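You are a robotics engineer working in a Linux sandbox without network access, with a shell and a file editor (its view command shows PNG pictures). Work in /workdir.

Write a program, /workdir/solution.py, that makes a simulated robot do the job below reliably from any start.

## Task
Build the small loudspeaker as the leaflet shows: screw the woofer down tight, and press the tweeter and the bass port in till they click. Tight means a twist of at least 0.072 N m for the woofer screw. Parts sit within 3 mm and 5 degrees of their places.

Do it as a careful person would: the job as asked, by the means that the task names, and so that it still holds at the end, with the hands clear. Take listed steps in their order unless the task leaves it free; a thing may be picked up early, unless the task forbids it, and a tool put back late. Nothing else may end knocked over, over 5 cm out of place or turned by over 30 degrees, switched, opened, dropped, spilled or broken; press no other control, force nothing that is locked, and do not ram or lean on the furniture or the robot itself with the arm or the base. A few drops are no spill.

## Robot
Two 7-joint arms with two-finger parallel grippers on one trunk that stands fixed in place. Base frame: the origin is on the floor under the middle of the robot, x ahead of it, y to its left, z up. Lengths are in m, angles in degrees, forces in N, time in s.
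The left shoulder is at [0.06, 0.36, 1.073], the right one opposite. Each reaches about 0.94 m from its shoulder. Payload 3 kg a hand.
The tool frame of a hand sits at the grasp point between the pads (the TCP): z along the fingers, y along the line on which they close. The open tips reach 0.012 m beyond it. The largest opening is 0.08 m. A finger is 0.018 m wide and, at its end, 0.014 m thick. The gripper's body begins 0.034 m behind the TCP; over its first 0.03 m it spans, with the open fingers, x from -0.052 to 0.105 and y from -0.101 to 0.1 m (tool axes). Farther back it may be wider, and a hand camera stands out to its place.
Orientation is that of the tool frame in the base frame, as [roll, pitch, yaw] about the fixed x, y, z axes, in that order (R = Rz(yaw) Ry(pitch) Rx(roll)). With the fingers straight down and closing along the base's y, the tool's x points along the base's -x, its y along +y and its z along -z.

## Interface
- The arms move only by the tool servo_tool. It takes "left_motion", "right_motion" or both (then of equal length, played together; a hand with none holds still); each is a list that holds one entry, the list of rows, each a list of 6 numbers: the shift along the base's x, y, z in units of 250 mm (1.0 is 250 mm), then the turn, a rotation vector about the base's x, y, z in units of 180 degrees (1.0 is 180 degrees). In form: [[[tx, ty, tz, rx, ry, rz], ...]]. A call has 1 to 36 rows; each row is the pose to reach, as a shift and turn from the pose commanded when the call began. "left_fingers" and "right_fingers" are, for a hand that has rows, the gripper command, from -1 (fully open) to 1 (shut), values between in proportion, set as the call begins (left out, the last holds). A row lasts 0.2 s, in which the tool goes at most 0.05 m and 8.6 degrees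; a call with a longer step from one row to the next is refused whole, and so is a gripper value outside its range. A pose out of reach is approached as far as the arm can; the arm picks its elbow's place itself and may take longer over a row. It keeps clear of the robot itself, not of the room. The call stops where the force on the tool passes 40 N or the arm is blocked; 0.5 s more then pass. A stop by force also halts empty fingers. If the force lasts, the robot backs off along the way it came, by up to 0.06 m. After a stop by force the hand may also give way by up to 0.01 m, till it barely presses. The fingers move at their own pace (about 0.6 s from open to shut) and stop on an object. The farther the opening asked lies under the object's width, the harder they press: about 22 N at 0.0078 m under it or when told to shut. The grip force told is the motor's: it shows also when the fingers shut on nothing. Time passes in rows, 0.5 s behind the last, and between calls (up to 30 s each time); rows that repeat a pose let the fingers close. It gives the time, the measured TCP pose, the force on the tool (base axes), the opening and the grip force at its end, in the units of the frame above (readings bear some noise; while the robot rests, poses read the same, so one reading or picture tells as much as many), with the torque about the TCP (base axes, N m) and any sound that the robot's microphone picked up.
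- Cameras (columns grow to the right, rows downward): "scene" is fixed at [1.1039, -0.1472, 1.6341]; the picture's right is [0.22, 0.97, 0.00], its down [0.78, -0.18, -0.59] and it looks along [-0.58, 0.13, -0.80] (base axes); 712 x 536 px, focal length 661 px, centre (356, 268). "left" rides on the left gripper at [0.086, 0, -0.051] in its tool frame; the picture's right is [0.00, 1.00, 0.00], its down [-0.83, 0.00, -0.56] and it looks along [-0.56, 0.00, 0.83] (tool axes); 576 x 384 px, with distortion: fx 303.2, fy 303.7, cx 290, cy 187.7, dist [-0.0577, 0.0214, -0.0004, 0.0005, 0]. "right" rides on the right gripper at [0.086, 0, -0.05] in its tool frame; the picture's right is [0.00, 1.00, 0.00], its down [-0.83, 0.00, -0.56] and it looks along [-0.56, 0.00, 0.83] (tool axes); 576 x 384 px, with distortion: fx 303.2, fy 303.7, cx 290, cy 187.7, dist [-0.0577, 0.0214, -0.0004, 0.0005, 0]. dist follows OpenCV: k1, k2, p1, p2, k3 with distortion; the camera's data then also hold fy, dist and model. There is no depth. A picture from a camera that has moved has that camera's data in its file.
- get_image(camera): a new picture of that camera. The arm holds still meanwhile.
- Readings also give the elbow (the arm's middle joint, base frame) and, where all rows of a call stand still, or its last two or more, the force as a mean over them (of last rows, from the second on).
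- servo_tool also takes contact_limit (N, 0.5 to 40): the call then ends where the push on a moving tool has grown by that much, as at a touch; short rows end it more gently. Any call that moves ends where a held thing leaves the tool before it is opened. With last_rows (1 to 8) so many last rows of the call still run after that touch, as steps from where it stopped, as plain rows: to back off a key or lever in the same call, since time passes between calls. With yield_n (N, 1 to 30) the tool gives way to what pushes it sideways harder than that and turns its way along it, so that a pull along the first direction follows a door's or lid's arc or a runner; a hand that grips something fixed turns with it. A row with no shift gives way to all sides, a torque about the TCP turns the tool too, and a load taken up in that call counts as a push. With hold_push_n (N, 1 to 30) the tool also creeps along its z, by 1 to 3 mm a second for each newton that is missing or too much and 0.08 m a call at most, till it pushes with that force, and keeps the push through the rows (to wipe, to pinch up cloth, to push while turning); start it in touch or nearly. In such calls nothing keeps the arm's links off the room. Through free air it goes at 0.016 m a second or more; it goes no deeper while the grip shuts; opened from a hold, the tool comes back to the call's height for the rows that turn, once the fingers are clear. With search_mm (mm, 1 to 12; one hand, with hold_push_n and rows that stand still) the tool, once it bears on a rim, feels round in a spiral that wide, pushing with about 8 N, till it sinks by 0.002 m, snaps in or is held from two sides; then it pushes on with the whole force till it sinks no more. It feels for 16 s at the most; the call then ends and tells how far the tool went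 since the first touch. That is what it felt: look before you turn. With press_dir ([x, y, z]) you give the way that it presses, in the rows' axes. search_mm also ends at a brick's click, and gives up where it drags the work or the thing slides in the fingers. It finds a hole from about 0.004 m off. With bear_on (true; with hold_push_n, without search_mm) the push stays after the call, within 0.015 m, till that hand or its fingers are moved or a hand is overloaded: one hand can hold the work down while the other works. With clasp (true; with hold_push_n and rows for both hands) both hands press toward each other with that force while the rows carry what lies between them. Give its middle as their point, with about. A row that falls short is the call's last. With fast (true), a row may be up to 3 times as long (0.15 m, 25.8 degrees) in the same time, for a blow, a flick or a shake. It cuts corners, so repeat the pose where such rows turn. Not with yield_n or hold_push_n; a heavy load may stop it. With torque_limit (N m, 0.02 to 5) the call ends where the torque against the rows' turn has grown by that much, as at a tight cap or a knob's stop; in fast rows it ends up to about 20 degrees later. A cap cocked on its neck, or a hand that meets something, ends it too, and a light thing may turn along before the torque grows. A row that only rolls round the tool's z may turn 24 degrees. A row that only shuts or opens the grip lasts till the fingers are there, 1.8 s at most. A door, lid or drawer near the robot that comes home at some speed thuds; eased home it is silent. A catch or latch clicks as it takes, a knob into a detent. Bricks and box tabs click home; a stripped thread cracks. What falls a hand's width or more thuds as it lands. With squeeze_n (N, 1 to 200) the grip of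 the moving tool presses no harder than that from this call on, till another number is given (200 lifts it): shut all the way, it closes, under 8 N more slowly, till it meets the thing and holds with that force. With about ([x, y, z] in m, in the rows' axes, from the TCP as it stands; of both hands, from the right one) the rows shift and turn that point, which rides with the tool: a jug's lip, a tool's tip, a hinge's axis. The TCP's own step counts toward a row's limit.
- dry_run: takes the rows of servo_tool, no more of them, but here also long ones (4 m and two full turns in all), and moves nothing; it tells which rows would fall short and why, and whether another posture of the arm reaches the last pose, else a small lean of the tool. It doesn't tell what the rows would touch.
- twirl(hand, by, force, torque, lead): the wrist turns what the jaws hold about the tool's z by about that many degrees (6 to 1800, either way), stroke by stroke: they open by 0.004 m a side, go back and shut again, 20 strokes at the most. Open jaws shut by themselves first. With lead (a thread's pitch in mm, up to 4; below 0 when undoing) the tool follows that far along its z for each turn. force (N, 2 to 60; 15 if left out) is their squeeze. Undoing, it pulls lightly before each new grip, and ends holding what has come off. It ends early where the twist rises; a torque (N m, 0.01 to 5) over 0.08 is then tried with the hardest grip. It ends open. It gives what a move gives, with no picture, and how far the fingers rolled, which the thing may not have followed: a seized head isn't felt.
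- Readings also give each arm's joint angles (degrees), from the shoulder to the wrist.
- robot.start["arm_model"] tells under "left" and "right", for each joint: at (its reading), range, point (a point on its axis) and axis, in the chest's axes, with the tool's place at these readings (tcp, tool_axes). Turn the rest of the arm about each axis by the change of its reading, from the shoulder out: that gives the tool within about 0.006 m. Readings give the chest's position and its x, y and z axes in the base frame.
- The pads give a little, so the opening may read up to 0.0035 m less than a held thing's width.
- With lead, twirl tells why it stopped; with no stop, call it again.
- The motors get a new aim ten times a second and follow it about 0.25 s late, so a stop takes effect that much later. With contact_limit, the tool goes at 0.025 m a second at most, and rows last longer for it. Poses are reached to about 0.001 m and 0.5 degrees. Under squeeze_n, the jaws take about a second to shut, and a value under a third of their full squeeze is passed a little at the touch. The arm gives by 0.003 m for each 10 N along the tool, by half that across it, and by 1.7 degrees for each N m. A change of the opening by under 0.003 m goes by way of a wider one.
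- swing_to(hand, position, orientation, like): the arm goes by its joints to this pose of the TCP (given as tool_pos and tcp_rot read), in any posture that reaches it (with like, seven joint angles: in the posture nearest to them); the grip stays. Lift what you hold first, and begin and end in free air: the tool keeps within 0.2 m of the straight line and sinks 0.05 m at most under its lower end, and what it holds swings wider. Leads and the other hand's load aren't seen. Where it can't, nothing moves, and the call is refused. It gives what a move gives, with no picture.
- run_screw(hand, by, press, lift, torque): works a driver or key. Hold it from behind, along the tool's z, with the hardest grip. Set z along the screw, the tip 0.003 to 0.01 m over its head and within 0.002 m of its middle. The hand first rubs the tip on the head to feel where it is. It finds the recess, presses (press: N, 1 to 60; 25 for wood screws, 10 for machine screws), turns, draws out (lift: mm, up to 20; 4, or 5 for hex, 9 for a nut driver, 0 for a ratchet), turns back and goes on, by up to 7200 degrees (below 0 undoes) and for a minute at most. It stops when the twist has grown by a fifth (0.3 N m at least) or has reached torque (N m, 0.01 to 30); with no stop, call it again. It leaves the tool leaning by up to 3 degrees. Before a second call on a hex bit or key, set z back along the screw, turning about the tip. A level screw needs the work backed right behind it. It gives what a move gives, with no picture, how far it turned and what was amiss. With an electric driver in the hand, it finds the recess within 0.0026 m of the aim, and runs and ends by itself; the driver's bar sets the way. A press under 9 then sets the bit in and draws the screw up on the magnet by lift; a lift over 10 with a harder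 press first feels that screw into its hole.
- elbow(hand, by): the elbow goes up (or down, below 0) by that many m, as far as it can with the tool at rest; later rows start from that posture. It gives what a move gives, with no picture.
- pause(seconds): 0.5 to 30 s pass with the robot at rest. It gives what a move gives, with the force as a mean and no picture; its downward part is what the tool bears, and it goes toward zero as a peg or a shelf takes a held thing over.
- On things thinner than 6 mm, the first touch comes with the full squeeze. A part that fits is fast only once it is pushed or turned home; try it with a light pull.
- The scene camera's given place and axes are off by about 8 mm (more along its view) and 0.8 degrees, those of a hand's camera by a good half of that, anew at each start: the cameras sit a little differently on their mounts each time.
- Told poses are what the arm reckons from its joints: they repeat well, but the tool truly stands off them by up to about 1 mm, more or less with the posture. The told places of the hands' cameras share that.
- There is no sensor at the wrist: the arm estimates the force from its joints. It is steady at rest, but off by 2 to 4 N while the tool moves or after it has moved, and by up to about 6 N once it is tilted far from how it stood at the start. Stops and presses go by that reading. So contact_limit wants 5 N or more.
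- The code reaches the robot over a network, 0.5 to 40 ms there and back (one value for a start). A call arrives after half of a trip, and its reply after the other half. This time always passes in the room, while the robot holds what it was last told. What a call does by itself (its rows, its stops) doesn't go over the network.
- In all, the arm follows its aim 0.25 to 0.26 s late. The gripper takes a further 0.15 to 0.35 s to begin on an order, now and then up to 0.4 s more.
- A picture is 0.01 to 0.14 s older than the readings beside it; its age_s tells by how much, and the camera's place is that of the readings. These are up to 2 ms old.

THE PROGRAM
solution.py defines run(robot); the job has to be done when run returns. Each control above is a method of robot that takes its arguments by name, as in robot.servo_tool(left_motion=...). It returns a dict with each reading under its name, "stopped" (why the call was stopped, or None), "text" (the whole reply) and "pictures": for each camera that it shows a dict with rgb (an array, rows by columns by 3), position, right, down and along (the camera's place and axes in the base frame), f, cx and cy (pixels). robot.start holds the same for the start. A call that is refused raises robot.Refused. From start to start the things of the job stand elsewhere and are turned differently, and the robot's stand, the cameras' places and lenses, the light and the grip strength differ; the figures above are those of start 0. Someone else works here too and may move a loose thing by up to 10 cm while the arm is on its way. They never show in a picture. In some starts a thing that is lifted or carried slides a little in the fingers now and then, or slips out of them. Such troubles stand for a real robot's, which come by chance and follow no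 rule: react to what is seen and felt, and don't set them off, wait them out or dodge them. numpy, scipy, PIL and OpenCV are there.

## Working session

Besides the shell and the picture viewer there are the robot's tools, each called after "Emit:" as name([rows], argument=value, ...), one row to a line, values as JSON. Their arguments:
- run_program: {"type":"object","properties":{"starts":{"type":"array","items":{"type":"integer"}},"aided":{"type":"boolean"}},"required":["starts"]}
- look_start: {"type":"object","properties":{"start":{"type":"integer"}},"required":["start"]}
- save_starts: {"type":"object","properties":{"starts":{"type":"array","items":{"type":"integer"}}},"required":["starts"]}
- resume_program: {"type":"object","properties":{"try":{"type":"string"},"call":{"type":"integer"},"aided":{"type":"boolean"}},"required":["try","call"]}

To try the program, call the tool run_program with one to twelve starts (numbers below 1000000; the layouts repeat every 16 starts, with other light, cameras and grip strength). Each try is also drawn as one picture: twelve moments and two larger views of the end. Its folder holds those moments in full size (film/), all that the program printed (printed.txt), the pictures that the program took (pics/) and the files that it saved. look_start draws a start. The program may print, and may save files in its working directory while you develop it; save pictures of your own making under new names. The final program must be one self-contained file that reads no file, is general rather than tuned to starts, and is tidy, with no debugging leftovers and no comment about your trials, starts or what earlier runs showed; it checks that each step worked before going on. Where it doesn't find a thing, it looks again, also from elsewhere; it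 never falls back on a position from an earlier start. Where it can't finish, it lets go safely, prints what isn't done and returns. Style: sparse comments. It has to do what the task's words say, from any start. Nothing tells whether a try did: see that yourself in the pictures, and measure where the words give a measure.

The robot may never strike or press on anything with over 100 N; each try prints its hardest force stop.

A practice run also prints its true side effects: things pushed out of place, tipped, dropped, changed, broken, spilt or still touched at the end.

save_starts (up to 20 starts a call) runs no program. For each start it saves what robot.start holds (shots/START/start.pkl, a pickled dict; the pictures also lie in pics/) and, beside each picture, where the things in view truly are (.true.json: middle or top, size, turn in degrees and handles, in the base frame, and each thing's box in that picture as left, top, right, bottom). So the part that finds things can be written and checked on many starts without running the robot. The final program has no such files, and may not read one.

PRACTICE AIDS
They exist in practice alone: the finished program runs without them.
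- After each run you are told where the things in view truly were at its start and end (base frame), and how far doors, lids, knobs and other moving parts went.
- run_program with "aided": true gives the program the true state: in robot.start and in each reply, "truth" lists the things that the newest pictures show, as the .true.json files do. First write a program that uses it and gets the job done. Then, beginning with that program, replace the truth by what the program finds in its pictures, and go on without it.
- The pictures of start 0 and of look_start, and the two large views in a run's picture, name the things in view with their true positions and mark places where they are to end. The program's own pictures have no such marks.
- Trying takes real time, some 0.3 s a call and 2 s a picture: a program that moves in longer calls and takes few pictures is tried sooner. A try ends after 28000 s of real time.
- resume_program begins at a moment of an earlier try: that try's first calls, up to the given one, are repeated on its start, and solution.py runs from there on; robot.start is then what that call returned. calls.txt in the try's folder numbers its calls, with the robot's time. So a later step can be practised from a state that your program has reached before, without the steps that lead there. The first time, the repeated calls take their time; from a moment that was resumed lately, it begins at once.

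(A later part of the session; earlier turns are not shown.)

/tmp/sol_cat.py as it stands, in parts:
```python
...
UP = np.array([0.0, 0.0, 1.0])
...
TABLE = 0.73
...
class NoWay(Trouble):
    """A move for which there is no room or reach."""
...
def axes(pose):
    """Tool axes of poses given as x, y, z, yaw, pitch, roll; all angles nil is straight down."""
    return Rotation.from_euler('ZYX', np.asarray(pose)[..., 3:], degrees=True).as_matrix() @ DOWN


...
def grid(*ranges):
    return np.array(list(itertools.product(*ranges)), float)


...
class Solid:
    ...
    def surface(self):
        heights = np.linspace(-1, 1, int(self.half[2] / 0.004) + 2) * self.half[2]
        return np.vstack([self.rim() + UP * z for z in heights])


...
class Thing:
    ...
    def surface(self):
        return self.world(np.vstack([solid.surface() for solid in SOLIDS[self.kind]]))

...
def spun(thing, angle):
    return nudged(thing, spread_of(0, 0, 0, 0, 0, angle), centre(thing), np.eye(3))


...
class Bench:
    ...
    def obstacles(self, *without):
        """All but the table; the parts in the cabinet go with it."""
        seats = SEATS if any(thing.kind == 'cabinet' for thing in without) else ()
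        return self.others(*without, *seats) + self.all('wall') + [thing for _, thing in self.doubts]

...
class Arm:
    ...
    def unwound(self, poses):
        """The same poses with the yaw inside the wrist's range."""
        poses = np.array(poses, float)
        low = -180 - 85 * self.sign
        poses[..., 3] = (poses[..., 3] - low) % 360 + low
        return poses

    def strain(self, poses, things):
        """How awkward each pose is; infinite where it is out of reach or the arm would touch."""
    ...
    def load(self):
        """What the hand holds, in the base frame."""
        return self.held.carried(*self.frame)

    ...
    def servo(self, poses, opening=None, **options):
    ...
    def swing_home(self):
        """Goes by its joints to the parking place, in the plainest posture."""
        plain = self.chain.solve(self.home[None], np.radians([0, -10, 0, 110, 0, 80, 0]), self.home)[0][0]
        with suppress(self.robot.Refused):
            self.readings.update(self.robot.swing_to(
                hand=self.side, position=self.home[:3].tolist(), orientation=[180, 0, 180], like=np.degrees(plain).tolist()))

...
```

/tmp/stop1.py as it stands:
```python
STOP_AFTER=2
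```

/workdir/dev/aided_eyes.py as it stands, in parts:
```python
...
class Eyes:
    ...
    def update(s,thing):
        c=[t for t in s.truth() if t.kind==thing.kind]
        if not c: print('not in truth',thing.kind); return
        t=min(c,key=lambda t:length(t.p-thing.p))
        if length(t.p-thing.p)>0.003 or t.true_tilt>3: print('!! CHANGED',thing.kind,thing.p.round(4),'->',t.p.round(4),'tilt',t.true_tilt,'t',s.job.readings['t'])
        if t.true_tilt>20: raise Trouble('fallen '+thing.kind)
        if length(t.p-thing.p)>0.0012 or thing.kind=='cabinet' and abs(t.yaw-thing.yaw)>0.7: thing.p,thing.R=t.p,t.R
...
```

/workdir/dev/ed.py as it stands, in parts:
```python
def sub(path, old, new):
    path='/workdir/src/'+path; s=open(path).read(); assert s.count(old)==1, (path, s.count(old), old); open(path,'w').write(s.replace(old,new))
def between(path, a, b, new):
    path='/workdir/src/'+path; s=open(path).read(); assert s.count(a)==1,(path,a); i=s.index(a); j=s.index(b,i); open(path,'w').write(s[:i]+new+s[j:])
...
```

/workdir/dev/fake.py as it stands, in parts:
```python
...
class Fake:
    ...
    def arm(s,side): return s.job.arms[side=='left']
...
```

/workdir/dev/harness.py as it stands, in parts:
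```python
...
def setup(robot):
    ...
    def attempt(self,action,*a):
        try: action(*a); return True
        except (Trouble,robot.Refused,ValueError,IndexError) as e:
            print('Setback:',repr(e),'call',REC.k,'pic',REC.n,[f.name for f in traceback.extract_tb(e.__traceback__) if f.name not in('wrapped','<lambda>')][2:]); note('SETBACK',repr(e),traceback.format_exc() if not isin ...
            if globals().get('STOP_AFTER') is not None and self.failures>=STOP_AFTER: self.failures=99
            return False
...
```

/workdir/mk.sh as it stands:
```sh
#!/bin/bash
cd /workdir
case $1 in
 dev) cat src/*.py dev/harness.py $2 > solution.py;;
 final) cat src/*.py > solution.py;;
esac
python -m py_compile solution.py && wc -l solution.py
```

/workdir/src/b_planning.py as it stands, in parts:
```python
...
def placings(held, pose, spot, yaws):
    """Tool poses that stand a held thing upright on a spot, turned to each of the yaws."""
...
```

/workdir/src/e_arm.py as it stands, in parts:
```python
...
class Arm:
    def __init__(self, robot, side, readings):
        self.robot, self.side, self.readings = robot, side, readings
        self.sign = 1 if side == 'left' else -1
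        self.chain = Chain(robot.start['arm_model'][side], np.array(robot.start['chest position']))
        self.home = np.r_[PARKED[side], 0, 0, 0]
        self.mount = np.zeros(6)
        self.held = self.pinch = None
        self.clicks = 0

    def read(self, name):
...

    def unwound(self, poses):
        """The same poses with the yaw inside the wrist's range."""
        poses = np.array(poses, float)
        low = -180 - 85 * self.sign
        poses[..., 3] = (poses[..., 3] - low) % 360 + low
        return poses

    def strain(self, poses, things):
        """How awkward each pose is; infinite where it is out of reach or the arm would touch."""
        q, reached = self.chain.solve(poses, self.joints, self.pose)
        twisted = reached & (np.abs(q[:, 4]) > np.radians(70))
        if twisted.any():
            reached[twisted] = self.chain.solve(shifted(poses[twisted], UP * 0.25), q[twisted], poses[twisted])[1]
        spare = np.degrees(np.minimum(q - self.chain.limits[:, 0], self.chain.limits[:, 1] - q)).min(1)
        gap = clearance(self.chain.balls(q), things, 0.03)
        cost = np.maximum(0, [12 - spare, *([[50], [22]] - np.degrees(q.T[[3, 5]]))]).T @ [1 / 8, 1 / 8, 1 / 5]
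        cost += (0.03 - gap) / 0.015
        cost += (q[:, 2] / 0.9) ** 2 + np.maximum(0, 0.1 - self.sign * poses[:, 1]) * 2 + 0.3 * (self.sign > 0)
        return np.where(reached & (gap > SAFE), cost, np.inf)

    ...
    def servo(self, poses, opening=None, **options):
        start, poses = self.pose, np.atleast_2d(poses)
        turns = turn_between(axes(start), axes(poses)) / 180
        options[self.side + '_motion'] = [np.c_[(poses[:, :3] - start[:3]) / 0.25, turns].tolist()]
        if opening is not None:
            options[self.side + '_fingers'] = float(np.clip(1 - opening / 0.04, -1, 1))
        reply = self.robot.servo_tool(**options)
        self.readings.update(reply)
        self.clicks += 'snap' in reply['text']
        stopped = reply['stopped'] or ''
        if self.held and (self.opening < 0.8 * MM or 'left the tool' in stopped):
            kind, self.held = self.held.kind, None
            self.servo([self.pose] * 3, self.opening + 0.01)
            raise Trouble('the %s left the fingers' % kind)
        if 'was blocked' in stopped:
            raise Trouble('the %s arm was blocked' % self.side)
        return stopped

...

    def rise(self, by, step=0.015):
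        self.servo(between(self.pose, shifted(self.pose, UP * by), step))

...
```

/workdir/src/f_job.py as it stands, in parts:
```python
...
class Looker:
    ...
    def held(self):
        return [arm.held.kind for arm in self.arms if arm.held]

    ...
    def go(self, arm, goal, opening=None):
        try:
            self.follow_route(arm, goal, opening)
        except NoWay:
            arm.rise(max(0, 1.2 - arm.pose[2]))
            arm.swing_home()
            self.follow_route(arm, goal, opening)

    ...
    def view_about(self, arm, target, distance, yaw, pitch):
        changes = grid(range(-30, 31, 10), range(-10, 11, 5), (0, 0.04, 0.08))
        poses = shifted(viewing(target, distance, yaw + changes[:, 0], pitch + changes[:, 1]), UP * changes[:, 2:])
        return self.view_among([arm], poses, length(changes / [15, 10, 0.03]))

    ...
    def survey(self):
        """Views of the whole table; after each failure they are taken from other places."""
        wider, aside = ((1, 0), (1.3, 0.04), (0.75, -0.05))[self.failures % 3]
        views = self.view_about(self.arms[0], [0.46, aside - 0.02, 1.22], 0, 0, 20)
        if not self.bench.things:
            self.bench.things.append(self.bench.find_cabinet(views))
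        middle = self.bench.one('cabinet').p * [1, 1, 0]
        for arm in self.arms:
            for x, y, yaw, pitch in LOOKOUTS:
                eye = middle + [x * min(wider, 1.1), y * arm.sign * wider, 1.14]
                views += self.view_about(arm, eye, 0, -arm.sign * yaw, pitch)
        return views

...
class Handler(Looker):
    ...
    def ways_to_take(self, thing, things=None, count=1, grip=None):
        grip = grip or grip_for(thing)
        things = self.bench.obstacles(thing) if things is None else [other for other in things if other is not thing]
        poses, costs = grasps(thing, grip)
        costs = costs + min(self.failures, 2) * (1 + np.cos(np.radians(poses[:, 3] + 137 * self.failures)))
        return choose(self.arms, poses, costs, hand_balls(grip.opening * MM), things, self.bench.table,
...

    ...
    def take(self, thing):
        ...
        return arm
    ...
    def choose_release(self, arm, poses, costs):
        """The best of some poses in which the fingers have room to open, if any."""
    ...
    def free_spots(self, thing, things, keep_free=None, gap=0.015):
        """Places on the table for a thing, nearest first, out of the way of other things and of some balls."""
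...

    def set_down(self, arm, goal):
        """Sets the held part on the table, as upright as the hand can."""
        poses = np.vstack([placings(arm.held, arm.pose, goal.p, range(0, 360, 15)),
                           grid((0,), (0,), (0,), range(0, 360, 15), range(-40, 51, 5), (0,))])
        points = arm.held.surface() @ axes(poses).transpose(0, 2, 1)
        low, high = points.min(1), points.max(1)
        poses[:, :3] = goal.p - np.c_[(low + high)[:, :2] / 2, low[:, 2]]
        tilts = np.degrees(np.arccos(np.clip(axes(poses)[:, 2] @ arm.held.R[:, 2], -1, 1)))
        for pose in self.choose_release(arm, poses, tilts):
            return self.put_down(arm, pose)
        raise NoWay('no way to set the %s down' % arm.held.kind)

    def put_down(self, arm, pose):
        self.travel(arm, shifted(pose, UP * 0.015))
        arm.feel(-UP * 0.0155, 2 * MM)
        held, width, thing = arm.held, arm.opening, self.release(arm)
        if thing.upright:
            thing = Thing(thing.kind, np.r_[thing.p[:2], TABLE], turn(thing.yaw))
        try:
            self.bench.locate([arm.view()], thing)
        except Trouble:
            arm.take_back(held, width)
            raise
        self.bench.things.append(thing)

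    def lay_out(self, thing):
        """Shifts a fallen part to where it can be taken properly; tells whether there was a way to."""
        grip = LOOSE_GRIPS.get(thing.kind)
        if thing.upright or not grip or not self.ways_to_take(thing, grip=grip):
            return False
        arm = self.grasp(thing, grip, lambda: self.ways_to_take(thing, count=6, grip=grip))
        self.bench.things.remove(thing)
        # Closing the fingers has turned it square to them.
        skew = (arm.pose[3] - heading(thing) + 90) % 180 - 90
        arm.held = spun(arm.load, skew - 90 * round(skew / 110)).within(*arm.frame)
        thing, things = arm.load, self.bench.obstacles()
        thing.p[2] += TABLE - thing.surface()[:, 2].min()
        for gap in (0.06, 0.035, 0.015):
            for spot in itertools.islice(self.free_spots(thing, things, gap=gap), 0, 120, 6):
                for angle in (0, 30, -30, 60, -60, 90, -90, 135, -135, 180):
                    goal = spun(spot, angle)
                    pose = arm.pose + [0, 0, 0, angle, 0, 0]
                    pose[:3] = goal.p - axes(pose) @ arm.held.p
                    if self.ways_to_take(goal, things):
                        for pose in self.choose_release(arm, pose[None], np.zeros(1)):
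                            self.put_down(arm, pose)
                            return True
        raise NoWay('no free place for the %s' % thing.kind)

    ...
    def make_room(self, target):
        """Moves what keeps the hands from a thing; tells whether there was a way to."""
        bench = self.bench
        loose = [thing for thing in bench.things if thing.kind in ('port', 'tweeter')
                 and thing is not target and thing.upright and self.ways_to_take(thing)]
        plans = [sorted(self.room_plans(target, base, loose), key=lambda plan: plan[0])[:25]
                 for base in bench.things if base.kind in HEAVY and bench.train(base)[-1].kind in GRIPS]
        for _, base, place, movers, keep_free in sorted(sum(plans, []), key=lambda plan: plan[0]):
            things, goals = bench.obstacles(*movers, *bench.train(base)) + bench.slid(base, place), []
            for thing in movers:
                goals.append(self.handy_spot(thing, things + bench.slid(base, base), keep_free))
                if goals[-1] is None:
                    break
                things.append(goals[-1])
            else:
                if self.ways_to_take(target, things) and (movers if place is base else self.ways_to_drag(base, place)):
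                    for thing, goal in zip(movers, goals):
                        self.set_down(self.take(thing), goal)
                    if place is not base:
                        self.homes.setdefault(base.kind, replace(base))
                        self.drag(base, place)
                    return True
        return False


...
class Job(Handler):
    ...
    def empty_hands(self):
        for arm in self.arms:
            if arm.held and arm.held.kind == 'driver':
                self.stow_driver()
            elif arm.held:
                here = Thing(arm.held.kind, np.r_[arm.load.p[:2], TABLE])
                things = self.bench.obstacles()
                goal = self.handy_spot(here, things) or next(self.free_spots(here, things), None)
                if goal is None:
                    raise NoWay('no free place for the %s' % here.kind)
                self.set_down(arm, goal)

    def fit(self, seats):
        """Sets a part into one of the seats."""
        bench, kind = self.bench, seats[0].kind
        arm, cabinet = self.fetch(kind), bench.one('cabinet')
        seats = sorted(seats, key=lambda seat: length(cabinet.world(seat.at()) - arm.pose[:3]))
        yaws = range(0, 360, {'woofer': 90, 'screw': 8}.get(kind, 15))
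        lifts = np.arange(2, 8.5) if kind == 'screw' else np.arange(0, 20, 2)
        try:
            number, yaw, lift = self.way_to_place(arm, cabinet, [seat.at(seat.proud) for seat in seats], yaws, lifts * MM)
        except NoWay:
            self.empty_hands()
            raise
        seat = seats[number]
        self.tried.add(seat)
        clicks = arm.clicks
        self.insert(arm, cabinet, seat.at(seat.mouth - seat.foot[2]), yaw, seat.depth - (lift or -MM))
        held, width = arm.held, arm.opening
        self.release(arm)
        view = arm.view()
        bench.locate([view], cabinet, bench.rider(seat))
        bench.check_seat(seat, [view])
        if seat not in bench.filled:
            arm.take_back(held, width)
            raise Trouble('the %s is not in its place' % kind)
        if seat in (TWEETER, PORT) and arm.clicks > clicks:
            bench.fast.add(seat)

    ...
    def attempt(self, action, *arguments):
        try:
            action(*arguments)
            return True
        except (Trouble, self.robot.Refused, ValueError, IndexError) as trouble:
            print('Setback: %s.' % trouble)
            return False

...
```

View /tmp/o.png

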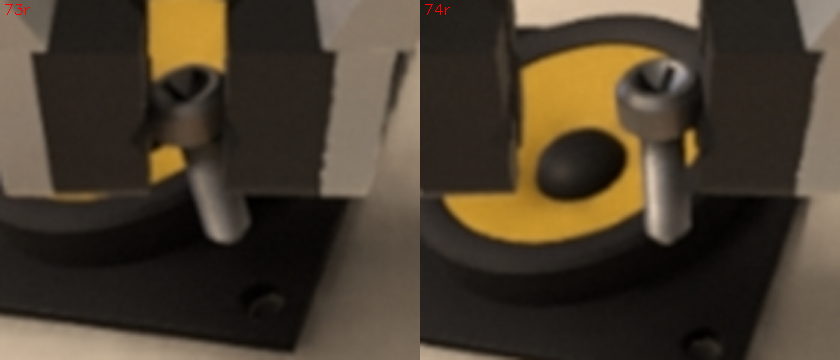

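```bash
cd /workdir/dev; cat ed.py; cat > /tmp/e.py <<'EOF'
from ed import *
sub(E,'''        self.held = self.pinch = None
        self.clicks = 0
''','''        self.held = self.pinch = None
        self.yaw = self.clicks = 0
''')
between(E,'    def unwound(self, poses):','    def strain(','''    def unwound(self, poses):
        """The same poses with the yaw near the last one commanded, or else inside the wrist's range."""
        poses = np.array(poses, float)
        low = -180 - 85 * self.sign
        change = (poses[..., 3] - self.yaw + 180) % 360 - 180
        poses[..., 3] = np.where(np.abs(change) < 30, self.yaw + change, (poses[..., 3] - low) % 360 + low)
        return poses

''')
sub(E,'''        self.readings.update(reply)
        self.clicks +=''','''        self.readings.update(reply)
        self.yaw = poses[-1, 3]
        self.clicks +=''')
sub(E,'''    def rise(self, by, step=0.015):''','''    def retreat(self):
        """Leaves an awkward posture: up, in toward the shoulder with the hand level, and home."""
        self.rise(max(0, 1.2 - self.pose[2]))
        pose = self.pose
        inward = 0.85 * pose[:2] + 0.15 * self.chain.points[0, :2]
        self.servo(np.linspace(pose, [*inward, max(pose[2], 1.2), 0.7 * pose[3], 0, 0], 21)[1:])
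        self.swing_home()

    def rise(self, by, step=0.015):''')
sub(F,'''            arm.rise(max(0, 1.2 - arm.pose[2]))
            arm.swing_home()
''','''            arm.retreat()
''')
sub(F,'''        views = self.view_about(self.arms[0], [0.46, aside - 0.02, 1.22], 0, 0, 20)
        if not self.bench.things:
''','''        views = self.view_about(self.arms[0], [0.46, aside - 0.02, 1.22], 0, 0, 20)
        if not views:
            raise NoWay('no way to look at the table')
        if not self.bench.things:
''')
between(F,'    def set_down(self, arm, goal):','    def put_down(','''    def roomy_spots(self, thing, things):
        """Some free places for a thing, those with much room round them first."""
        for gap in (0.06, 0.035, 0.015):
            yield from itertools.islice(self.free_spots(thing, things, gap=gap), 0, 120, 6)

    def set_down(self, arm, goals):
        """Sets the held part on the table, as upright as the hand can, at the first of some places that suits."""
        poses = np.vstack([placings(arm.held, arm.pose, 0 * UP, range(0, 360, 15)),
                           grid((0,), (0,), (0,), range(0, 360, 15), range(-40, 51, 5), (0,))])
        points = arm.held.surface() @ axes(poses).transpose(0, 2, 1)
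        low, high = points.min(1), points.max(1)
        tilts = np.degrees(np.arccos(np.clip(axes(poses)[:, 2] @ arm.held.R[:, 2], -1, 1)))
        for goal in goals:
            poses[:, :3] = goal.p - np.c_[(low + high)[:, :2] / 2, low[:, 2]]
            for pose in self.choose_release(arm, poses, tilts):
                return self.put_down(arm, pose)
        raise NoWay('no way to set the %s down' % arm.held.kind)

''')
between(F,'        for gap in (0.06, 0.035, 0.015):\n            for spot in','        raise NoWay(\'no free place for the %s\' % thing.kind)','''        for spot in self.roomy_spots(thing, things):
            for angle in (0, 30, -30, 60, -60, 90, -90, 135, -135, 180):
                goal = spun(spot, angle)
                pose = arm.pose + [0, 0, 0, angle, 0, 0]
                pose[:3] = goal.p - axes(pose) @ arm.held.p
                if self.ways_to_take(goal, things):
                    for pose in self.choose_release(arm, pose[None], np.zeros(1)):
                        self.put_down(arm, pose)
                        return True
''')
sub(F,'self.set_down(self.take(thing), goal)','self.set_down(self.take(thing), [goal])')
between(F,"                here = Thing(arm.held.kind, np.r_[arm.load.p[:2], TABLE])","    def fit(self, seats):","""                things = self.bench.obstacles()
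                spots = self.roomy_spots(Thing(arm.held.kind, np.r_[arm.load.p[:2], TABLE]), things)
                self.set_down(arm, (spot for spot in spots if self.ways_to_take(spot, things)))

""")
sub(F,"except (Trouble, self.robot.Refused, ValueError, IndexError) as trouble:","except Exception as trouble:")
EOF
cp /tmp/e.py e_tmp.py; python e_tmp.py; cd ..; sed -i 's/except (Trouble,robot.Refused,ValueError,IndexError) as e:/except Exception as e:/' dev/harness.py; grep -n "def lay_out" -A24 src/f_job.py | tail -14; cat dev/fake.py | head -70
```

```text
def sub(path, old, new):
    path='/workdir/src/'+path; s=open(path).read(); assert s.count(old)==1, (path, s.count(old), old); open(path,'w').write(s.replace(old,new))
def between(path, a, b, new):
    path='/workdir/src/'+path; s=open(path).read(); assert s.count(a)==1,(path,a); i=s.index(a); j=s.index(b,i); open(path,'w').write(s[:i]+new+s[j:])
A,B,D1,D2,D3,D4,E,F='a_geometry.py b_planning.py d1_looks.py d2_fitting.py d3_search.py d4_bench.py e_arm.py f_job.py'.split()
311-        thing.p[2] += TABLE - thing.surface()[:, 2].min()
312-        for spot in self.roomy_spots(thing, things):
313-            for angle in (0, 30, -30, 60, -60, 90, -90, 135, -135, 180):
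314-                goal = spun(spot, angle)
315-                pose = arm.pose + [0, 0, 0, angle, 0, 0]
316-                pose[:3] = goal.p - axes(pose) @ arm.held.p
317-                if self.ways_to_take(goal, things):
318-                    for pose in self.choose_release(arm, pose[None], np.zeros(1)):
319-                        self.put_down(arm, pose)
320-                        return True
321-        raise NoWay('no free place for the %s' % thing.kind)
322-
323-    def drag(self, base, goal):
324-        """Slides the cabinet along by the wall of a hole, or the stand by the driver in it."""

# kinematic stand-in for the robot: checks planning only
import sys,traceback; sys.path.insert(0,'/workdir/dev')
from tw import *
S=load_src(); Rot=S.Rotation
class V:
    def __init__(s,m): s.mount=m
S.Arm.view=lambda s,masked=False:V(s.mount)
S.Arm.see_gripped=S.Arm.see_held=S.Bench.locate=S.Bench.align=S.fit_mount=lambda *a:None
S.Bench.find_cabinet=lambda s,v:[t for t in W if t.kind=='cabinet'][0]
def map_large(s,v,h):
    if len(s.things)<2:
        s.things=[t for t in W if t.kind!='table']; s.corners=np.array([[.338,-.159+SH.get(N%16,0)],[1.06,.45]])
        s.floor=S.cv2.convexHull(np.float32(np.vstack([t.outline()[:,:2] for t in s.others()])))[:,0]
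S.Bench.map_large=map_large; S.Bench.map_parts=lambda *a:None
S.Bench.check_seat=lambda s,seat,v:s.filled.add(seat)
S.Bench.in_seat=lambda s,seat,v:(0,s.rider(seat))
S.Job.run_down=lambda *a:True
def world2(n):
    W=world(S,n)
    for t in W:
        if t.kind=='wall': t.p[1]=max(t.p[1],0.51)
        if t.kind=='hand driver': t.p=t.p-t.R[:,0]*0.054+S.UP*.0155; t.R=t.R@S.turn(0,90)
    return W
class Fake:
    class Refused(Exception): pass
    def __init__(s,n):
        s.start=pickle.load(open(f'/workdir/shots/{n}/start.pkl','rb')); s.n=0; s.worst={}; s.q6=99
    def arm(s,side): return s.job.arms[side=='left']
    def swing_to(s,hand,**k):
        arm=s.arm(hand); (np.linalg.norm(arm.pose[:3]-arm.home[:3])>.03) and print('[swing %s]'%sys._getframe(4).f_code.co_name,end=' '); return {hand+'_joint angles':np.array(k['like']),hand+'_tool_pos':k['position'],hand+'_tcp_rot':k['orientation']}
    def servo_tool(s,**kw):
        s.n+=1; side='left' if 'left_motion' in kw else 'right'; arm=s.arm(side)
        p0=arm.pose; q=arm.joints; last=p0; out={'stopped':None,'text':'snap' if sys._getframe(2).f_code.co_name=='press_home' else ''}
        for row in np.array(kw[side+'_motion'][0]):
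            R=Rot.from_rotvec(row[3:]*np.pi).as_matrix()@S.axes(p0); pose=arm.unwound(np.r_[p0[:3]+row[:3]*.25,Rot.from_matrix(R@S.DOWN).as_euler('ZYX',degrees=True)])
            assert np.linalg.norm(pose[:3]-last[:3])<=0.05 and np.degrees(Rot.from_matrix(R@S.axes(last).T).magnitude())<=8.6
            if np.abs(pose-last).max()>1e-6:
                qq,ok=arm.chain.solve(pose[None],q,last); q=qq[0]
                if not ok[0]: s.worst[sys._getframe(3).f_code.co_name]=(side,pose.round(2).tolist())
            last=pose
        out[side+'_tool_pos']=last[:3]; out[side+'_tcp_rot']=Rot.from_matrix(S.axes(last)).as_euler('xyz',degrees=True); out[side+'_joint angles']=np.degrees(q)
        if side+'_fingers' in kw:
            w=(1-kw[side+'_fingers'])*0.04
            if w==0:
                f=sys._getframe(3); w=f.f_locals['grip'].width/1000; arm.opening>w+.001 and print(side[0]+':'+f.f_locals['thing'].kind[:4],last[3:].round().astype(int).tolist(),end=' ')
            out[side+'_grip_width']=w; out[side+'_grasp_force']=20
        return out
def attempt(self,action,*a):
    try: action(*a); return True
    except S.Trouble as e: print('TROUBLE',e,[f.name for f in traceback.extract_tb(e.__traceback__)][2:]); self.failures+=2; return False
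S.Job.attempt=attempt
if __name__=='__main__':
  for N in map(int,sys.argv[1:]) if len(sys.argv)>1 else range(16):
    W=world2(N); r=Fake(N); r.job=S.Job(r); t0=time.time()
    print('==',N,end=' ')
    r.job.build()
    print('   calls',r.n,'time',round(time.time()-t0),r.worst,flush=True)
```

```bash
cd /workdir; ./mk.sh final; (cd dev; timeout 560 python fake.py 0 2 5 8 9 10 2>&1 | cut -c1-330)
```

```text
1896 solution.py
== 0 l:woof [-6, 0, 0] r:scre [86, -5, -8] r:scre [-76, 35, 0] r:scre [180, 45, 0] l:cabi [0, 0, 0] r:scre [161, 0, 0] l:cabi [0, 0, 0] l:driv [26, 0, 0] r:twee [-22, -5, 0] l:port [-2, 5, 0] The loudspeaker is built.
   calls 193 time 19 {}
== 2 r:woof [-35, 0, 0] r:scre [-9, -15, 0] r:scre [125, 35, 0] r:scre [-81, 40, 0] l:driv [-7, 0, 0] l:scre [-14, 35, 0] l:driv [-7, 0, 0] l:driv [-7, 0, 0] l:twee [-37, 15, 0] r:port [166, 30, 0] The loudspeaker is built.
   calls 190 time 18 {}
== 5 r:woof [136, 0, 0] l:scre [88, 25, 0] l:driv [-16, 0, 0] l:scre [-23, 10, 8] r:port [5, 0, 0] l:scre [-158, 40, 0] l:cabi [1, 0, 0] l:scre [88, 5, 0] r:cabi [1, 0, 0] l:driv [-16, 0, 0] l:driv [-16, 0, 0] l:twee [-152, 25, 0] r:port [5, 0, 0] The loudspeaker is built.
   calls 225 time 31 {}
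== 8 r:woof [-24, 0, 0] r:scre [5, 5, 0] r:scre [98, 0, -8] r:scre [-37, -15, -8] r:cabi [-3, 0, 0] l:scre [-171, 5, 0] l:cabi [9, 0, 0] l:driv [8, 0, 0] l:twee [-17, 10, 0] r:port [157, 25, 0] The loudspeaker is built.
   calls 189 time 18 {}
== 9 r:woof [-42, 0, 0] r:scre [104, 35, 0] r:scre [175, 40, 0] r:scre [-3, -25, 16] l:cabi [3, 0, 0] l:scre [-83, 5, 0] l:cabi [3, 0, 0] l:driv [13, 0, 0] l:twee [-58, 5, 0] r:port [3, 10, 0] The loudspeaker is built.
   calls 193 time 22 {}
== 10 r:woof [-35, 0, 0] l:scre [3, -5, 0] l:scre [85, -5, 0] l:scre [24, 35, 8] r:port [0, 0, 0] l:scre [0, -15, 8] l:driv [8, 0, 0] l:twee [-63, 10, 0] r:port [5, -5, 0] The loudspeaker is built.
   calls 188 time 20 {}
```

Emit:
run_program(starts=[11,14])

```text
start 11: the program ran to its end; ended at 629 s after 319 calls; force stops 0; side effects: none; picture: runs/046_start11/film.png
truly, at the start (base frame, m): loudspeaker cabinet middle [0.545, 0.003, 0.78], turned -1.0 degrees; woofer middle [0.407, -0.032, 0.753], turned 0.0 degrees; woofer screw middle [0.657, -0.141, 0.74], turned -173.0 degrees; woofer screw middle [0.498, -0.153, 0.74], turned 56.0 degrees; woofer screw middle [0.799, 0.06, 0.74], turned 51.0 degrees; woofer screw middle [0.706, -0.063, 0.74], turned 81.0 degrees; tweeter middle [0.377, 0.154, 0.742], turned 170.0 degrees; bass port middle [0.409, -0.11, 0.762], turned -67.0 degrees; electric cross screwdriver middle [0.68, 0.117, 0.889], turned 28.0 degrees; loudspeaker leaflet middle [0.596, 0.328, 0.863], turned -10.0 degrees; way bar (green end pushed in: it drives in; red: o middle [0.682, 0.113, 0.838], slid to 0.005 (shut -0.005, open 0.005); electric cross screwdriver shaft middle [0.68, 0.118, 0.785], turned to -0.0 degrees (shut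 0.0, open 360.0); yellow screwdriver block middle [0.68, 0.118, 0.765], turned 28.0 degrees; cross screwdriver middle [0.74, -0.1, 0.745], turned 0.0 degrees; woofer screw block middle [0.715, -0.027, 0.742], turned 0.0 degrees
truly, at the end (base frame, m): loudspeaker cabinet middle [0.544, 0.003, 0.78], turned -1.0 degrees; woofer middle [0.544, 0.003, 0.819], turned 89.0 degrees; woofer screw middle [0.575, -0.028, 0.827], turned 134.0 degrees; woofer screw middle [0.514, 0.035, 0.827], turned 24.0 degrees; woofer screw middle [0.576, 0.034, 0.827], turned -108.0 degrees; woofer screw middle [0.513, -0.027, 0.827], turned -111.0 degrees; tweeter middle [0.546, 0.07, 0.827], turned 46.0 degrees; bass port middle [0.543, -0.064, 0.803], turned -83.0 degrees
truly, parts that move: way bar (green end pushed in: it drives in; red: o slides from -5 (shut) to 5 (open) mm: 5 at the start, 5 to 5 on the way, 5 at the end; electric cross screwdriver shaft turns from 0 (shut) to 360 (open) degrees: -0 at the start, -10676.1 to -0 on the way, -10676.1 at the end
Setback: the tweeter is not where it was seen.
The loudspeaker is built.

start 14: the program ran to its end; ended at 152 s after 63 calls; force stops 0; side effects: none; picture: runs/046_start14/film.png
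truly, at the start (base frame, m): loudspeaker cabinet middle [0.556, -0.029, 0.78], turned 4.0 degrees; woofer middle [0.43, -0.102, 0.753], turned -7.0 degrees; woofer screw middle [0.823, 0.057, 0.74], turned 76.0 degrees; woofer screw middle [0.478, 0.179, 0.74], turned 78.0 degrees; woofer screw middle [0.458, 0.038, 0.74], turned 48.0 degrees; woofer screw middle [0.653, -0.137, 0.74], turned 107.0 degrees; tweeter middle [0.425, 0.127, 0.742], turned 35.0 degrees; bass port middle [0.582, 0.125, 0.762], turned -133.0 degrees; loudspeaker leaflet middle [0.592, 0.331, 0.863], turned 6.0 degrees; electric cross screwdriver middle [0.72, 0.115, 0.889], turned -4.0 degrees; way bar (green end pushed in: it drives in; red: o middle [0.72, 0.111, 0.838], slid to 0.005 (shut -0.005, open 0.005); electric cross screwdriver shaft middle [0.72, 0.116, 0.785], turned to -0.0 degrees (shut 0.0, open 360.0); yellow screwdriver block middle [0.72, 0.116, 0.765], turned -4.0 degrees; cross screwdriver middle [0.753, -0.081, 0.745], turned 2.0 degrees; woofer screw block middle [0.715, -0.027, 0.742], turned 0.0 degrees; power valve middle [0.899, 0.068, 0.804], turned -75.0 degrees
truly, at the end (base frame, m): loudspeaker cabinet middle [0.556, -0.029, 0.78], turned 4.0 degrees; woofer middle [0.43, -0.102, 0.753], turned -7.0 degrees; woofer screw middle [0.823, 0.057, 0.74], turned 76.0 degrees; woofer screw middle [0.478, 0.179, 0.74], turned 78.0 degrees; woofer screw middle [0.458, 0.038, 0.74], turned 48.0 degrees; woofer screw middle [0.653, -0.137, 0.74], turned 107.0 degrees; tweeter middle [0.425, 0.127, 0.742], turned 35.0 degrees; bass port middle [0.582, 0.125, 0.762], turned -133.0 degrees
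truly, parts that move: way bar (green end pushed in: it drives in; red: o slides from -5 (shut) to 5 (open) mm: 5 at the start, 5 to 5 on the way, 5 at the end; electric cross screwdriver shaft turns from 0 (shut) to 360 (open) degrees: -0 at the start, -0 to -0 on the way, -0 at the end
Setback: the left arm was blocked.
Setback: the left arm was blocked.
Setback: the left arm was blocked.
Setback: the left arm was blocked.
Setback: the left arm was blocked.
Setback: the left arm was blocked.
Setback: the left arm was blocked.
Setback: the left arm was blocked.
Not done: set the woofer in; put the screws in; drive the screws; check the screws; set the tweeter in; press the tweeter home; set the bass port in; press the bass port home.
```

```bash
cd /workdir; ls runs/046_start14 runs/046_start14/film; cut -c1-200 runs/046_start14/calls.txt | sed -n 1,64p | awk 'NR>18' | cut -c1-150
```

```text
runs/046_start14:
calls.txt
film
film.png
pics
printed.txt
solution.py

runs/046_start14/film:
00_0s.png
01_11s.png
02_19s.png
03_42s.png
04_49s.png
05_62s.png
06_71s.png
07_100s.png
08_113s.png
09_127s.png
10_136s.png
11_152s.png
19 29.5 s get_image
20 31.1 s servo_tool
21 31.1 s get_image
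22 42.0 s servo_tool
23 42.0 s get_image
24 45.4 s servo_tool
25 45.4 s get_image
26 49.2 s servo_tool
27 49.2 s get_image
28 51.4 s servo_tool
29 51.4 s get_image
30 55.0 s servo_tool
31 56.2 s swing_to
32 62.1 s servo_tool
33 63.1 s servo_tool
34 63.1 s get_image
35 66.5 s servo_tool
36 66.5 s get_image
37 70.9 s servo_tool
38 70.9 s get_image
39 73.1 s servo_tool
40 73.1 s get_image
41 94.5 s servo_tool
42 96.0 s swing_to
43 99.2 s servo_tool
44 99.2 s get_image
45 100.2 s servo_tool
46 105.1 s servo_tool
47 105.1 s get_image
48 112.6 s servo_tool
49 118.6 s servo_tool
50 119.5 s servo_tool
51 122.8 s servo_tool
52 123.7 s servo_tool
53 127.0 s servo_tool
54 127.9 s servo_tool
55 131.4 s servo_tool
56 132.3 s servo_tool
57 136.3 s servo_tool
58 137.2 s servo_tool
59 140.9 s servo_tool
60 141.8 s servo_tool
61 146.1 s servo_tool
62 147.0 s servo_tool
63 151.9 s servo_tool
```

View /workdir/runs/046_start14/film.png

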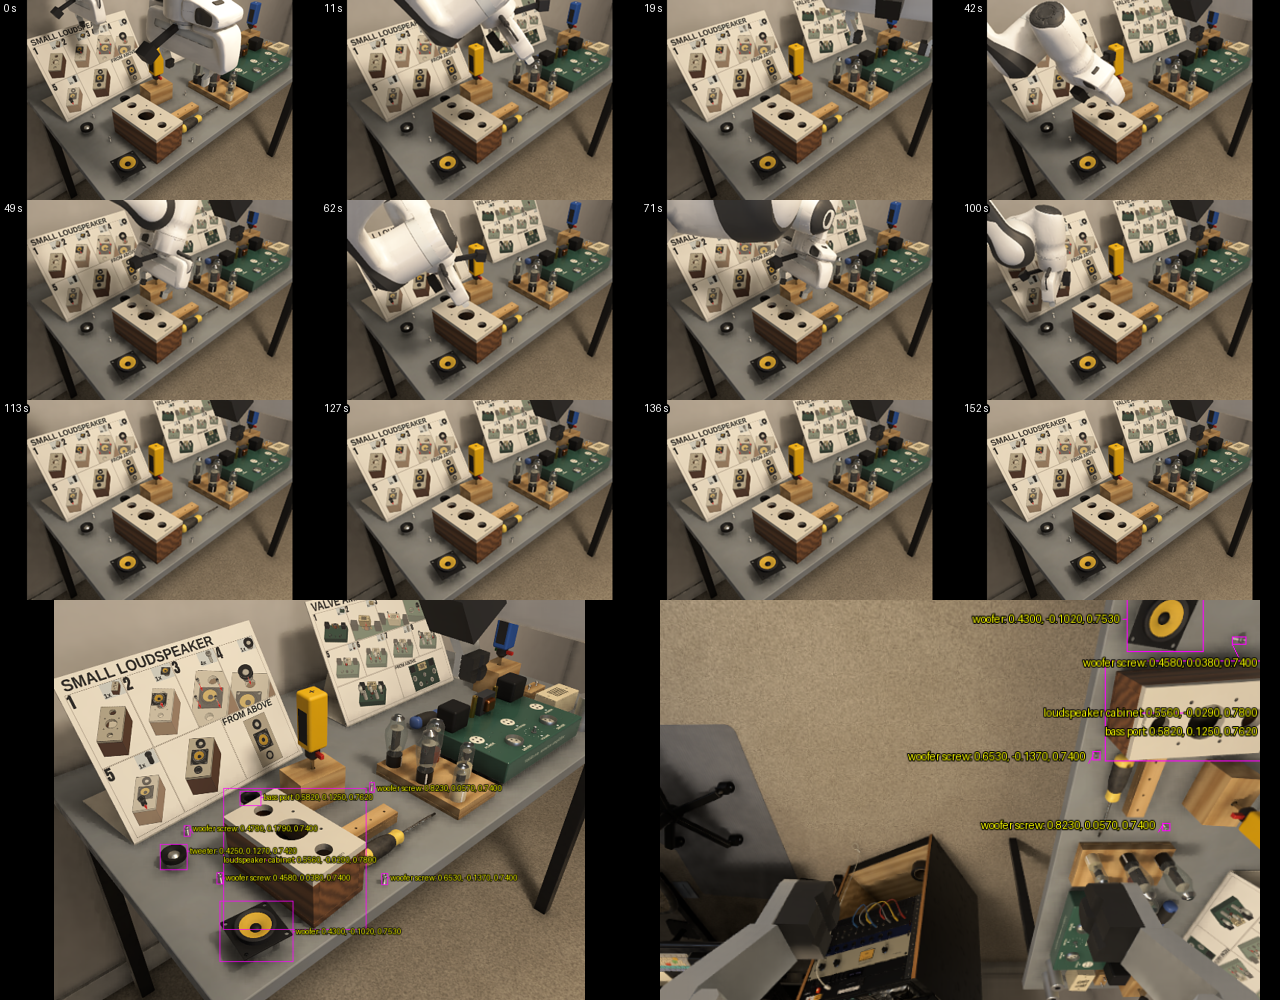

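```bash
cd /workdir; echo "STOP_AFTER=1" > /tmp/stop1.py; ./mk.sh dev /tmp/stop1.py
```

```text
1977 solution.py
```

Emit:
run_program(starts=[14], aided=true)

```text
start 14: the program ran to its end; ended at 354 s after 173 calls; force stops 0; side effects: none; picture: runs/047_start14/film.png
truly, at the start (base frame, m): loudspeaker cabinet middle [0.556, -0.029, 0.78], turned 4.0 degrees; woofer middle [0.43, -0.102, 0.753], turned -7.0 degrees; woofer screw middle [0.823, 0.057, 0.74], turned 76.0 degrees; woofer screw middle [0.478, 0.179, 0.74], turned 78.0 degrees; woofer screw middle [0.458, 0.038, 0.74], turned 48.0 degrees; woofer screw middle [0.653, -0.137, 0.74], turned 107.0 degrees; tweeter middle [0.425, 0.127, 0.742], turned 35.0 degrees; bass port middle [0.582, 0.125, 0.762], turned -133.0 degrees; loudspeaker leaflet middle [0.592, 0.331, 0.863], turned 6.0 degrees; electric cross screwdriver middle [0.72, 0.115, 0.889], turned -4.0 degrees; way bar (green end pushed in: it drives in; red: o middle [0.72, 0.111, 0.838], slid to 0.005 (shut -0.005, open 0.005); electric cross screwdriver shaft middle [0.72, 0.116, 0.785], turned to -0.0 degrees (shut 0.0, open 360.0); yellow screwdriver block middle [0.72, 0.116, 0.765], turned -4.0 degrees; cross screwdriver middle [0.753, -0.081, 0.745], turned 2.0 degrees; woofer screw block middle [0.715, -0.027, 0.742], turned 0.0 degrees; power valve middle [0.899, 0.068, 0.804], turned -75.0 degrees
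truly, at the end (base frame, m): loudspeaker cabinet middle [0.556, -0.029, 0.78], turned 4.0 degrees; woofer middle [0.556, -0.029, 0.819], turned 3.0 degrees; woofer screw middle [0.823, 0.057, 0.74], turned 76.0 degrees; woofer screw middle [0.498, 0.096, 0.74], turned -23.0 degrees; woofer screw middle [0.458, 0.038, 0.74], turned 48.0 degrees; woofer screw middle [0.588, -0.053, 0.838], turned -150.0 degrees; tweeter middle [0.425, 0.127, 0.742], turned 35.0 degrees; bass port middle [0.582, 0.125, 0.762], turned -133.0 degrees
truly, parts that move: way bar (green end pushed in: it drives in; red: o slides from -5 (shut) to 5 (open) mm: 5 at the start, 5 to 5 on the way, 5 at the end; electric cross screwdriver shaft turns from 0 (shut) to 360 (open) degrees: -0 at the start, -0 to -0 on the way, -0 at the end
Setback: Trouble('the woofer is not where it was seen') call 67 pic 24 ['fit', 'fetch', 'take', 'grasp', 'locate']
  call 118 move<follow_route<travel<aim<i ['heard: thud', 'stopped in row 18 (left hand): the held thing left the tool; the commanded pose is now the']
Setback: Trouble('the screw left the fingers') call 119 pic 38 ['fit', 'insert', 'aim', 'travel', 'go', 'follow_route', 'move', 'servo']
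Setback: Trouble('the screw is not in its place') call 171 pic 51 ['fit']
Not done: put the screws in; drive the screws; check the screws; set the tweeter in; press the tweeter home; set the bass port in; press the bass port home.
calls 173 t 353.6
```

```bash
cd /workdir; grep -v "# search" runs/047_start14/log.txt | tail -22 | cut -c1-330; grep -o "'wall', \[[^]]*\]" runs/047_start14/log.txt
```

```text
157 t333.1 r feel<insert<fit [0.5902, -0.055, 0.8582] [172.1, -10.3, -61.2] w0.0079 F[0.9, 1.2, 1.8] q[4, 36, 32, 104, -33, 58, -65] ['touch']
158 t334.5 r feel<insert<fit [0.5897, -0.0554, 0.8582] [172.1, -10.3, -61.2] w0.0079 F[0.5, 0.9, 1.6] q[4, 36, 32, 105, -33, 58, -65] ['touch']
159 t335.4 r rise<insert<fit [0.5899, -0.0552, 0.8738] [172.1, -10.3, -61.2] w0.0079 F[0.7, -1.0, -1.2] q[3, 34, 32, 105, -32, 59, -66] 
160 t336.1 r move<follow_route<travel<aim<insert<fit [0.5898, -0.055, 0.8737] [172.1, -10.3, -61.7] w0.0079 F[1.0, -0.9, -1.3] q[3, 34, 32, 105, -32, 59, -65] 
161 pic 50 right aim<insert<fit
   # locate 0.60 cabinet err [-0.1  0.4 -0. ] yaw 0.4 tilt 0.0/0
   # held 0.39 screw err [-0.6  1.6 -1.1] yaw 71.7 tilt 1.9/4
162 t336.9 r move<aim<insert<fit [0.5885, -0.0555, 0.8744] [174.2, -10.1, -61.5] w0.0079 F[0.0, -0.2, -1.2] q[3, 33, 32, 107, -33, 56, -65] 
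163 t337.9 r sink<insert<fit [0.5884, -0.0555, 0.8698] [174.2, -10.1, -61.5] w0.0079 F[0.1, -0.5, -0.4] q[3, 34, 32, 107, -33, 56, -64] 
164 t338.6 r sink<insert<fit [0.5878, -0.0564, 0.8662] [174.2, -10.1, -61.5] w0.0079 F[1.1, -0.5, 0.2] q[3, 34, 32, 107, -33, 55, -64] 
165 t339.5 r sink<insert<fit [0.5881, -0.0554, 0.8622] [174.2, -10.1, -61.5] w0.0079 F[-0.4, -0.6, -0.4] q[3, 34, 32, 107, -34, 55, -64] 
166 t341.4 r feel<insert<fit [0.5879, -0.0548, 0.8552] [174.2, -10.1, -61.5] w0.0079 F[0.3, -1.4, 2.6] q[4, 35, 31, 107, -34, 54, -64] 
167 t342.6 r feel<insert<fit [0.588, -0.0543, 0.8551] [174.2, -10.0, -61.5] w0.0079 F[0.6, -0.4, 0.2] q[4, 35, 31, 107, -34, 54, -64] ['touch']
168 t344.5 r fingers<release<fit [0.5881, -0.0555, 0.8552] [174.2, -10.0, -61.5] w0.0189 F[1.3, 0.0, -0.5] q[4, 35, 31, 107, -34, 54, -64] 
169 t345.8 r rise<release<fit [0.5875, -0.0558, 0.8849] [174.2, -10.0, -61.5] w0.0189 F[1.2, 0.6, -1.9] q[2, 32, 33, 107, -32, 57, -65] 
170 pic 51 right fit
   # locate 0.64 cabinet err [-0.1  0.  -0. ] yaw 0.3 tilt 0.0/0
   # in_seat 0.26 screw err [ 0.8 -4.9 -4.7] yaw -25.1 tilt 12.0/46 off [ 1.1 -1.8  1.5] 0.6
171 t347.8 r fingers<take_back<fit [0.5874, -0.0558, 0.8848] [174.2, -10.0, -61.5] w0.0 F[1.5, 0.9, -1.6] q[2, 32, 33, 107, -32, 57, -65] 
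   # SETBACK Trouble('the screw is not in its place') 
172 t352.1 r move<follow_route<park [0.4802, -0.3801, 1.2003] [179.8, -0.1, -179.8] w0.0 F[0.6, 0.0, -0.2] q[-26, -27, 19, 125, 9, 81, -11] 
173 t353.6 r swing_home<park [0.48, -0.3797, 1.1997] [-179.7, 0.2, 179.9] w0.0 F[1.2, 0.1, 1.1] q[-1, -25, -1, 126, -1, 80, -2] 
'wall', [0.0, 510.0]
'wall', [0.0, 510.0]
'wall', [0.0, 510.0]
```

```bash
cd /workdir; cp solution.py /tmp/keep.py; cat > solution.py <<'EOF'
def run(robot):
    print({k:v for k,v in robot.start.items() if k.startswith('left') or k in('stopped',)})
    print(robot.start['text'][:300])
    raise SystemExit
EOF
sed -i 's/    raise SystemExit/    raise RuntimeError("probe")/' solution.py
```

```text
(no output)
```

Emit:
resume_program(try="046_start14", call=48, aided=true)

```text
start 14: the program crashed; ended at 113 s after 0 calls; force stops 0; side effects: none; picture: runs/048_start14/film.png
truly, at the start (base frame, m): loudspeaker cabinet middle [0.556, -0.029, 0.78], turned 4.0 degrees; woofer middle [0.43, -0.102, 0.753], turned -7.0 degrees; woofer screw middle [0.823, 0.057, 0.74], turned 76.0 degrees; woofer screw middle [0.478, 0.179, 0.74], turned 78.0 degrees; woofer screw middle [0.458, 0.038, 0.74], turned 48.0 degrees; woofer screw middle [0.653, -0.137, 0.74], turned 107.0 degrees; tweeter middle [0.425, 0.127, 0.742], turned 35.0 degrees; bass port middle [0.582, 0.125, 0.762], turned -133.0 degrees; loudspeaker leaflet middle [0.592, 0.331, 0.863], turned 6.0 degrees; electric cross screwdriver middle [0.72, 0.115, 0.889], turned -4.0 degrees; way bar (green end pushed in: it drives in; red: o middle [0.72, 0.111, 0.838], slid to 0.005 (shut -0.005, open 0.005); electric cross screwdriver shaft middle [0.72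, 0.116, 0.785], turned to -0.0 degrees (shut 0.0, open 360.0); yellow screwdriver block middle [0.72, 0.116, 0.765], turned -4.0 degrees; cross screwdriver middle [0.753, -0.081, 0.745], turned 2.0 degrees; woofer screw block middle [0.715, -0.027, 0.742], turned 0.0 degrees; power valve middle [0.899, 0.068, 0.804], turned -75.0 degrees
truly, at the end (base frame, m): loudspeaker cabinet middle [0.556, -0.029, 0.78], turned 4.0 degrees; woofer middle [0.43, -0.102, 0.753], turned -7.0 degrees; woofer screw middle [0.823, 0.057, 0.74], turned 76.0 degrees; woofer screw middle [0.478, 0.179, 0.74], turned 78.0 degrees; woofer screw middle [0.458, 0.038, 0.74], turned 48.0 degrees; woofer screw middle [0.653, -0.137, 0.74], turned 107.0 degrees; tweeter middle [0.425, 0.127, 0.742], turned 35.0 degrees; bass port middle [0.582, 0.125, 0.762], turned -133.0 degrees; electric cross screwdriver middle [0.72, 0.115, 0.889], turned -4.0 degrees; loudspeaker leaflet middle [0.592, 0.331, 0.863], turned 6.0 degrees; way bar (green end pushed in: it drives in; red: o middle [0.72, 0.111, 0.838], slid to 0.005 (shut -0.005, open 0.005)
truly, parts that move: way bar (green end pushed in: it drives in; red: o slides from -5 (shut) to 5 (open) mm: 5 at the start, 5 to 5 on the way, 5 at the end; electric cross screwdriver shaft turns from 0 (shut) to 360 (open) degrees: -0 at the start, -0 to -0 on the way, -0 at the end
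{'stopped': None, 'left_tool_pos': [0.4795, 0.1922, 1.1994], 'left_tcp_rot': [179.9, 4.9, -100.1], 'left_wrist_force': [-0.5, 0.2, -2.0], 'left_ft_torque': [-0.19, -0.24, -0.07], 'left_grip_width': 0.0799, 'left_grasp_force': 0.1, 'left_joint angles': [35.3, -19.3, -9.8, 119.7, -8.0, 80.9, 107.4], 'left_elbow': [0.0461, 0.3869, 1.398], "left joints allow a turn about the tool's z of": [360.0, -10.0]}
t: 112.6
left_tool_pos: [0.4795, 0.1922, 1.1994]
left_tcp_rot: [179.9, 4.9, -100.1]
left_wrist_force: [-0.5, 0.2, -2.0]
left_ft_torque: [-0.19, -0.24, -0.07]
left_grip_width: 0.0799
left_grasp_force: 0.1
left_joint angles: [35.3, -19.3, -9.8, 119.7, -8.0, 80.9, 107.4]
left_elbow: [0.0461, 0.3869, 1.
Traceback (most recent call last):
  File "solution.py", line 4, in run
    raise RuntimeError("probe")
RuntimeError: probe
```

Emit:
resume_program(try="046_start14", call=46, aided=true)

```text
start 14: the program crashed; ended at 105 s after 0 calls; force stops 0; side effects: none; picture: runs/049_start14/film.png
truly, at the start (base frame, m): loudspeaker cabinet middle [0.556, -0.029, 0.78], turned 4.0 degrees; woofer middle [0.43, -0.102, 0.753], turned -7.0 degrees; woofer screw middle [0.823, 0.057, 0.74], turned 76.0 degrees; woofer screw middle [0.478, 0.179, 0.74], turned 78.0 degrees; woofer screw middle [0.458, 0.038, 0.74], turned 48.0 degrees; woofer screw middle [0.653, -0.137, 0.74], turned 107.0 degrees; tweeter middle [0.425, 0.127, 0.742], turned 35.0 degrees; bass port middle [0.582, 0.125, 0.762], turned -133.0 degrees; loudspeaker leaflet middle [0.592, 0.331, 0.863], turned 6.0 degrees; electric cross screwdriver middle [0.72, 0.115, 0.889], turned -4.0 degrees; way bar (green end pushed in: it drives in; red: o middle [0.72, 0.111, 0.838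], slid to 0.005 (shut -0.005, open 0.005); electric cross screwdriver shaft middle [0.72, 0.116, 0.785], turned to -0.0 degrees (shut 0.0, open 360.0); yellow screwdriver block middle [0.72, 0.116, 0.765], turned -4.0 degrees; cross screwdriver middle [0.753, -0.081, 0.745], turned 2.0 degrees; woofer screw block middle [0.715, -0.027, 0.742], turned 0.0 degrees; power valve middle [0.899, 0.068, 0.804], turned -75.0 degrees
truly, at the end (base frame, m): loudspeaker cabinet middle [0.556, -0.029, 0.78], turned 4.0 degrees; woofer middle [0.43, -0.102, 0.753], turned -7.0 degrees; woofer screw middle [0.823, 0.057, 0.74], turned 76.0 degrees; woofer screw middle [0.478, 0.179, 0.74], turned 78.0 degrees; woofer screw middle [0.458, 0.038, 0.74], turned 48.0 degrees; woofer screw middle [0.653, -0.137, 0.74], turned 107.0 degrees; tweeter middle [0.425, 0.127, 0.742], turned 35.0 degrees; bass port middle [0.582, 0.125, 0.762], turned -133.0 degrees; loudspeaker leaflet middle [0.592, 0.331, 0.863], turned 6.0 degrees; electric cross screwdriver shaft middle [0.72, 0.116, 0.785], turned to -0.0 degrees (shut 0.0, open 360.0); yellow screwdriver block middle [0.72, 0.116, 0.765], turned -4.0 degrees; way bar (green end pushed in: it drives in; red: o middle [0.72, 0.111, 0.838], slid to 0.005 (shut -0.005, open 0.005); electric cross screwdriver middle [0.72, 0.115, 0.889], turned -4.0 degrees; woofer screw block middle [0.715, -0.027, 0.742], turned 0.0 degrees; cross screwdriver middle [0.753, -0.081, 0.745], turned 2.0 degrees; power valve middle [0.899, 0.068, 0.804], turned -75.0 degrees
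truly, parts that move: way bar (green end pushed in: it drives in; red: o slides from -5 (shut) to 5 (open) mm: 5 at the start, 5 to 5 on the way, 5 at the end; electric cross screwdriver shaft turns from 0 (shut) to 360 (open) degrees: -0 at the start, -0 to -0 on the way, -0 at the end
{'stopped': None, 'left_tool_pos': [0.4795, 0.1919, 0.8054], 'left_tcp_rot': [179.9, 4.9, -100.1], 'left_wrist_force': [0.3, 0.9, -1.2], 'left_ft_torque': [-0.31, -0.05, -0.08], 'left_grip_width': 0.0799, 'left_grasp_force': 0.1, 'left_joint angles': [34.6, 16.9, -11.4, 145.0, -4.3, 19.7, 107.7], 'left_elbow': [0.2091, 0.2769, 1.352], "left joints allow a turn about the tool's z of": [360.0, -60.0]}
t: 105.1
left_tool_pos: [0.4795, 0.1919, 0.8054]
left_tcp_rot: [179.9, 4.9, -100.1]
left_wrist_force: [0.3, 0.9, -1.2]
left_ft_torque: [-0.31, -0.05, -0.08]
left_grip_width: 0.0799
left_grasp_force: 0.1
left_joint angles: [34.6, 16.9, -11.4, 145.0, -4.3, 19.7, 107.7]
left_elbow: [0.2091, 0.2769, 1.3
Traceback (most recent call last):
  File "solution.py", line 4, in run
    raise RuntimeError("probe")
RuntimeError: probe
```

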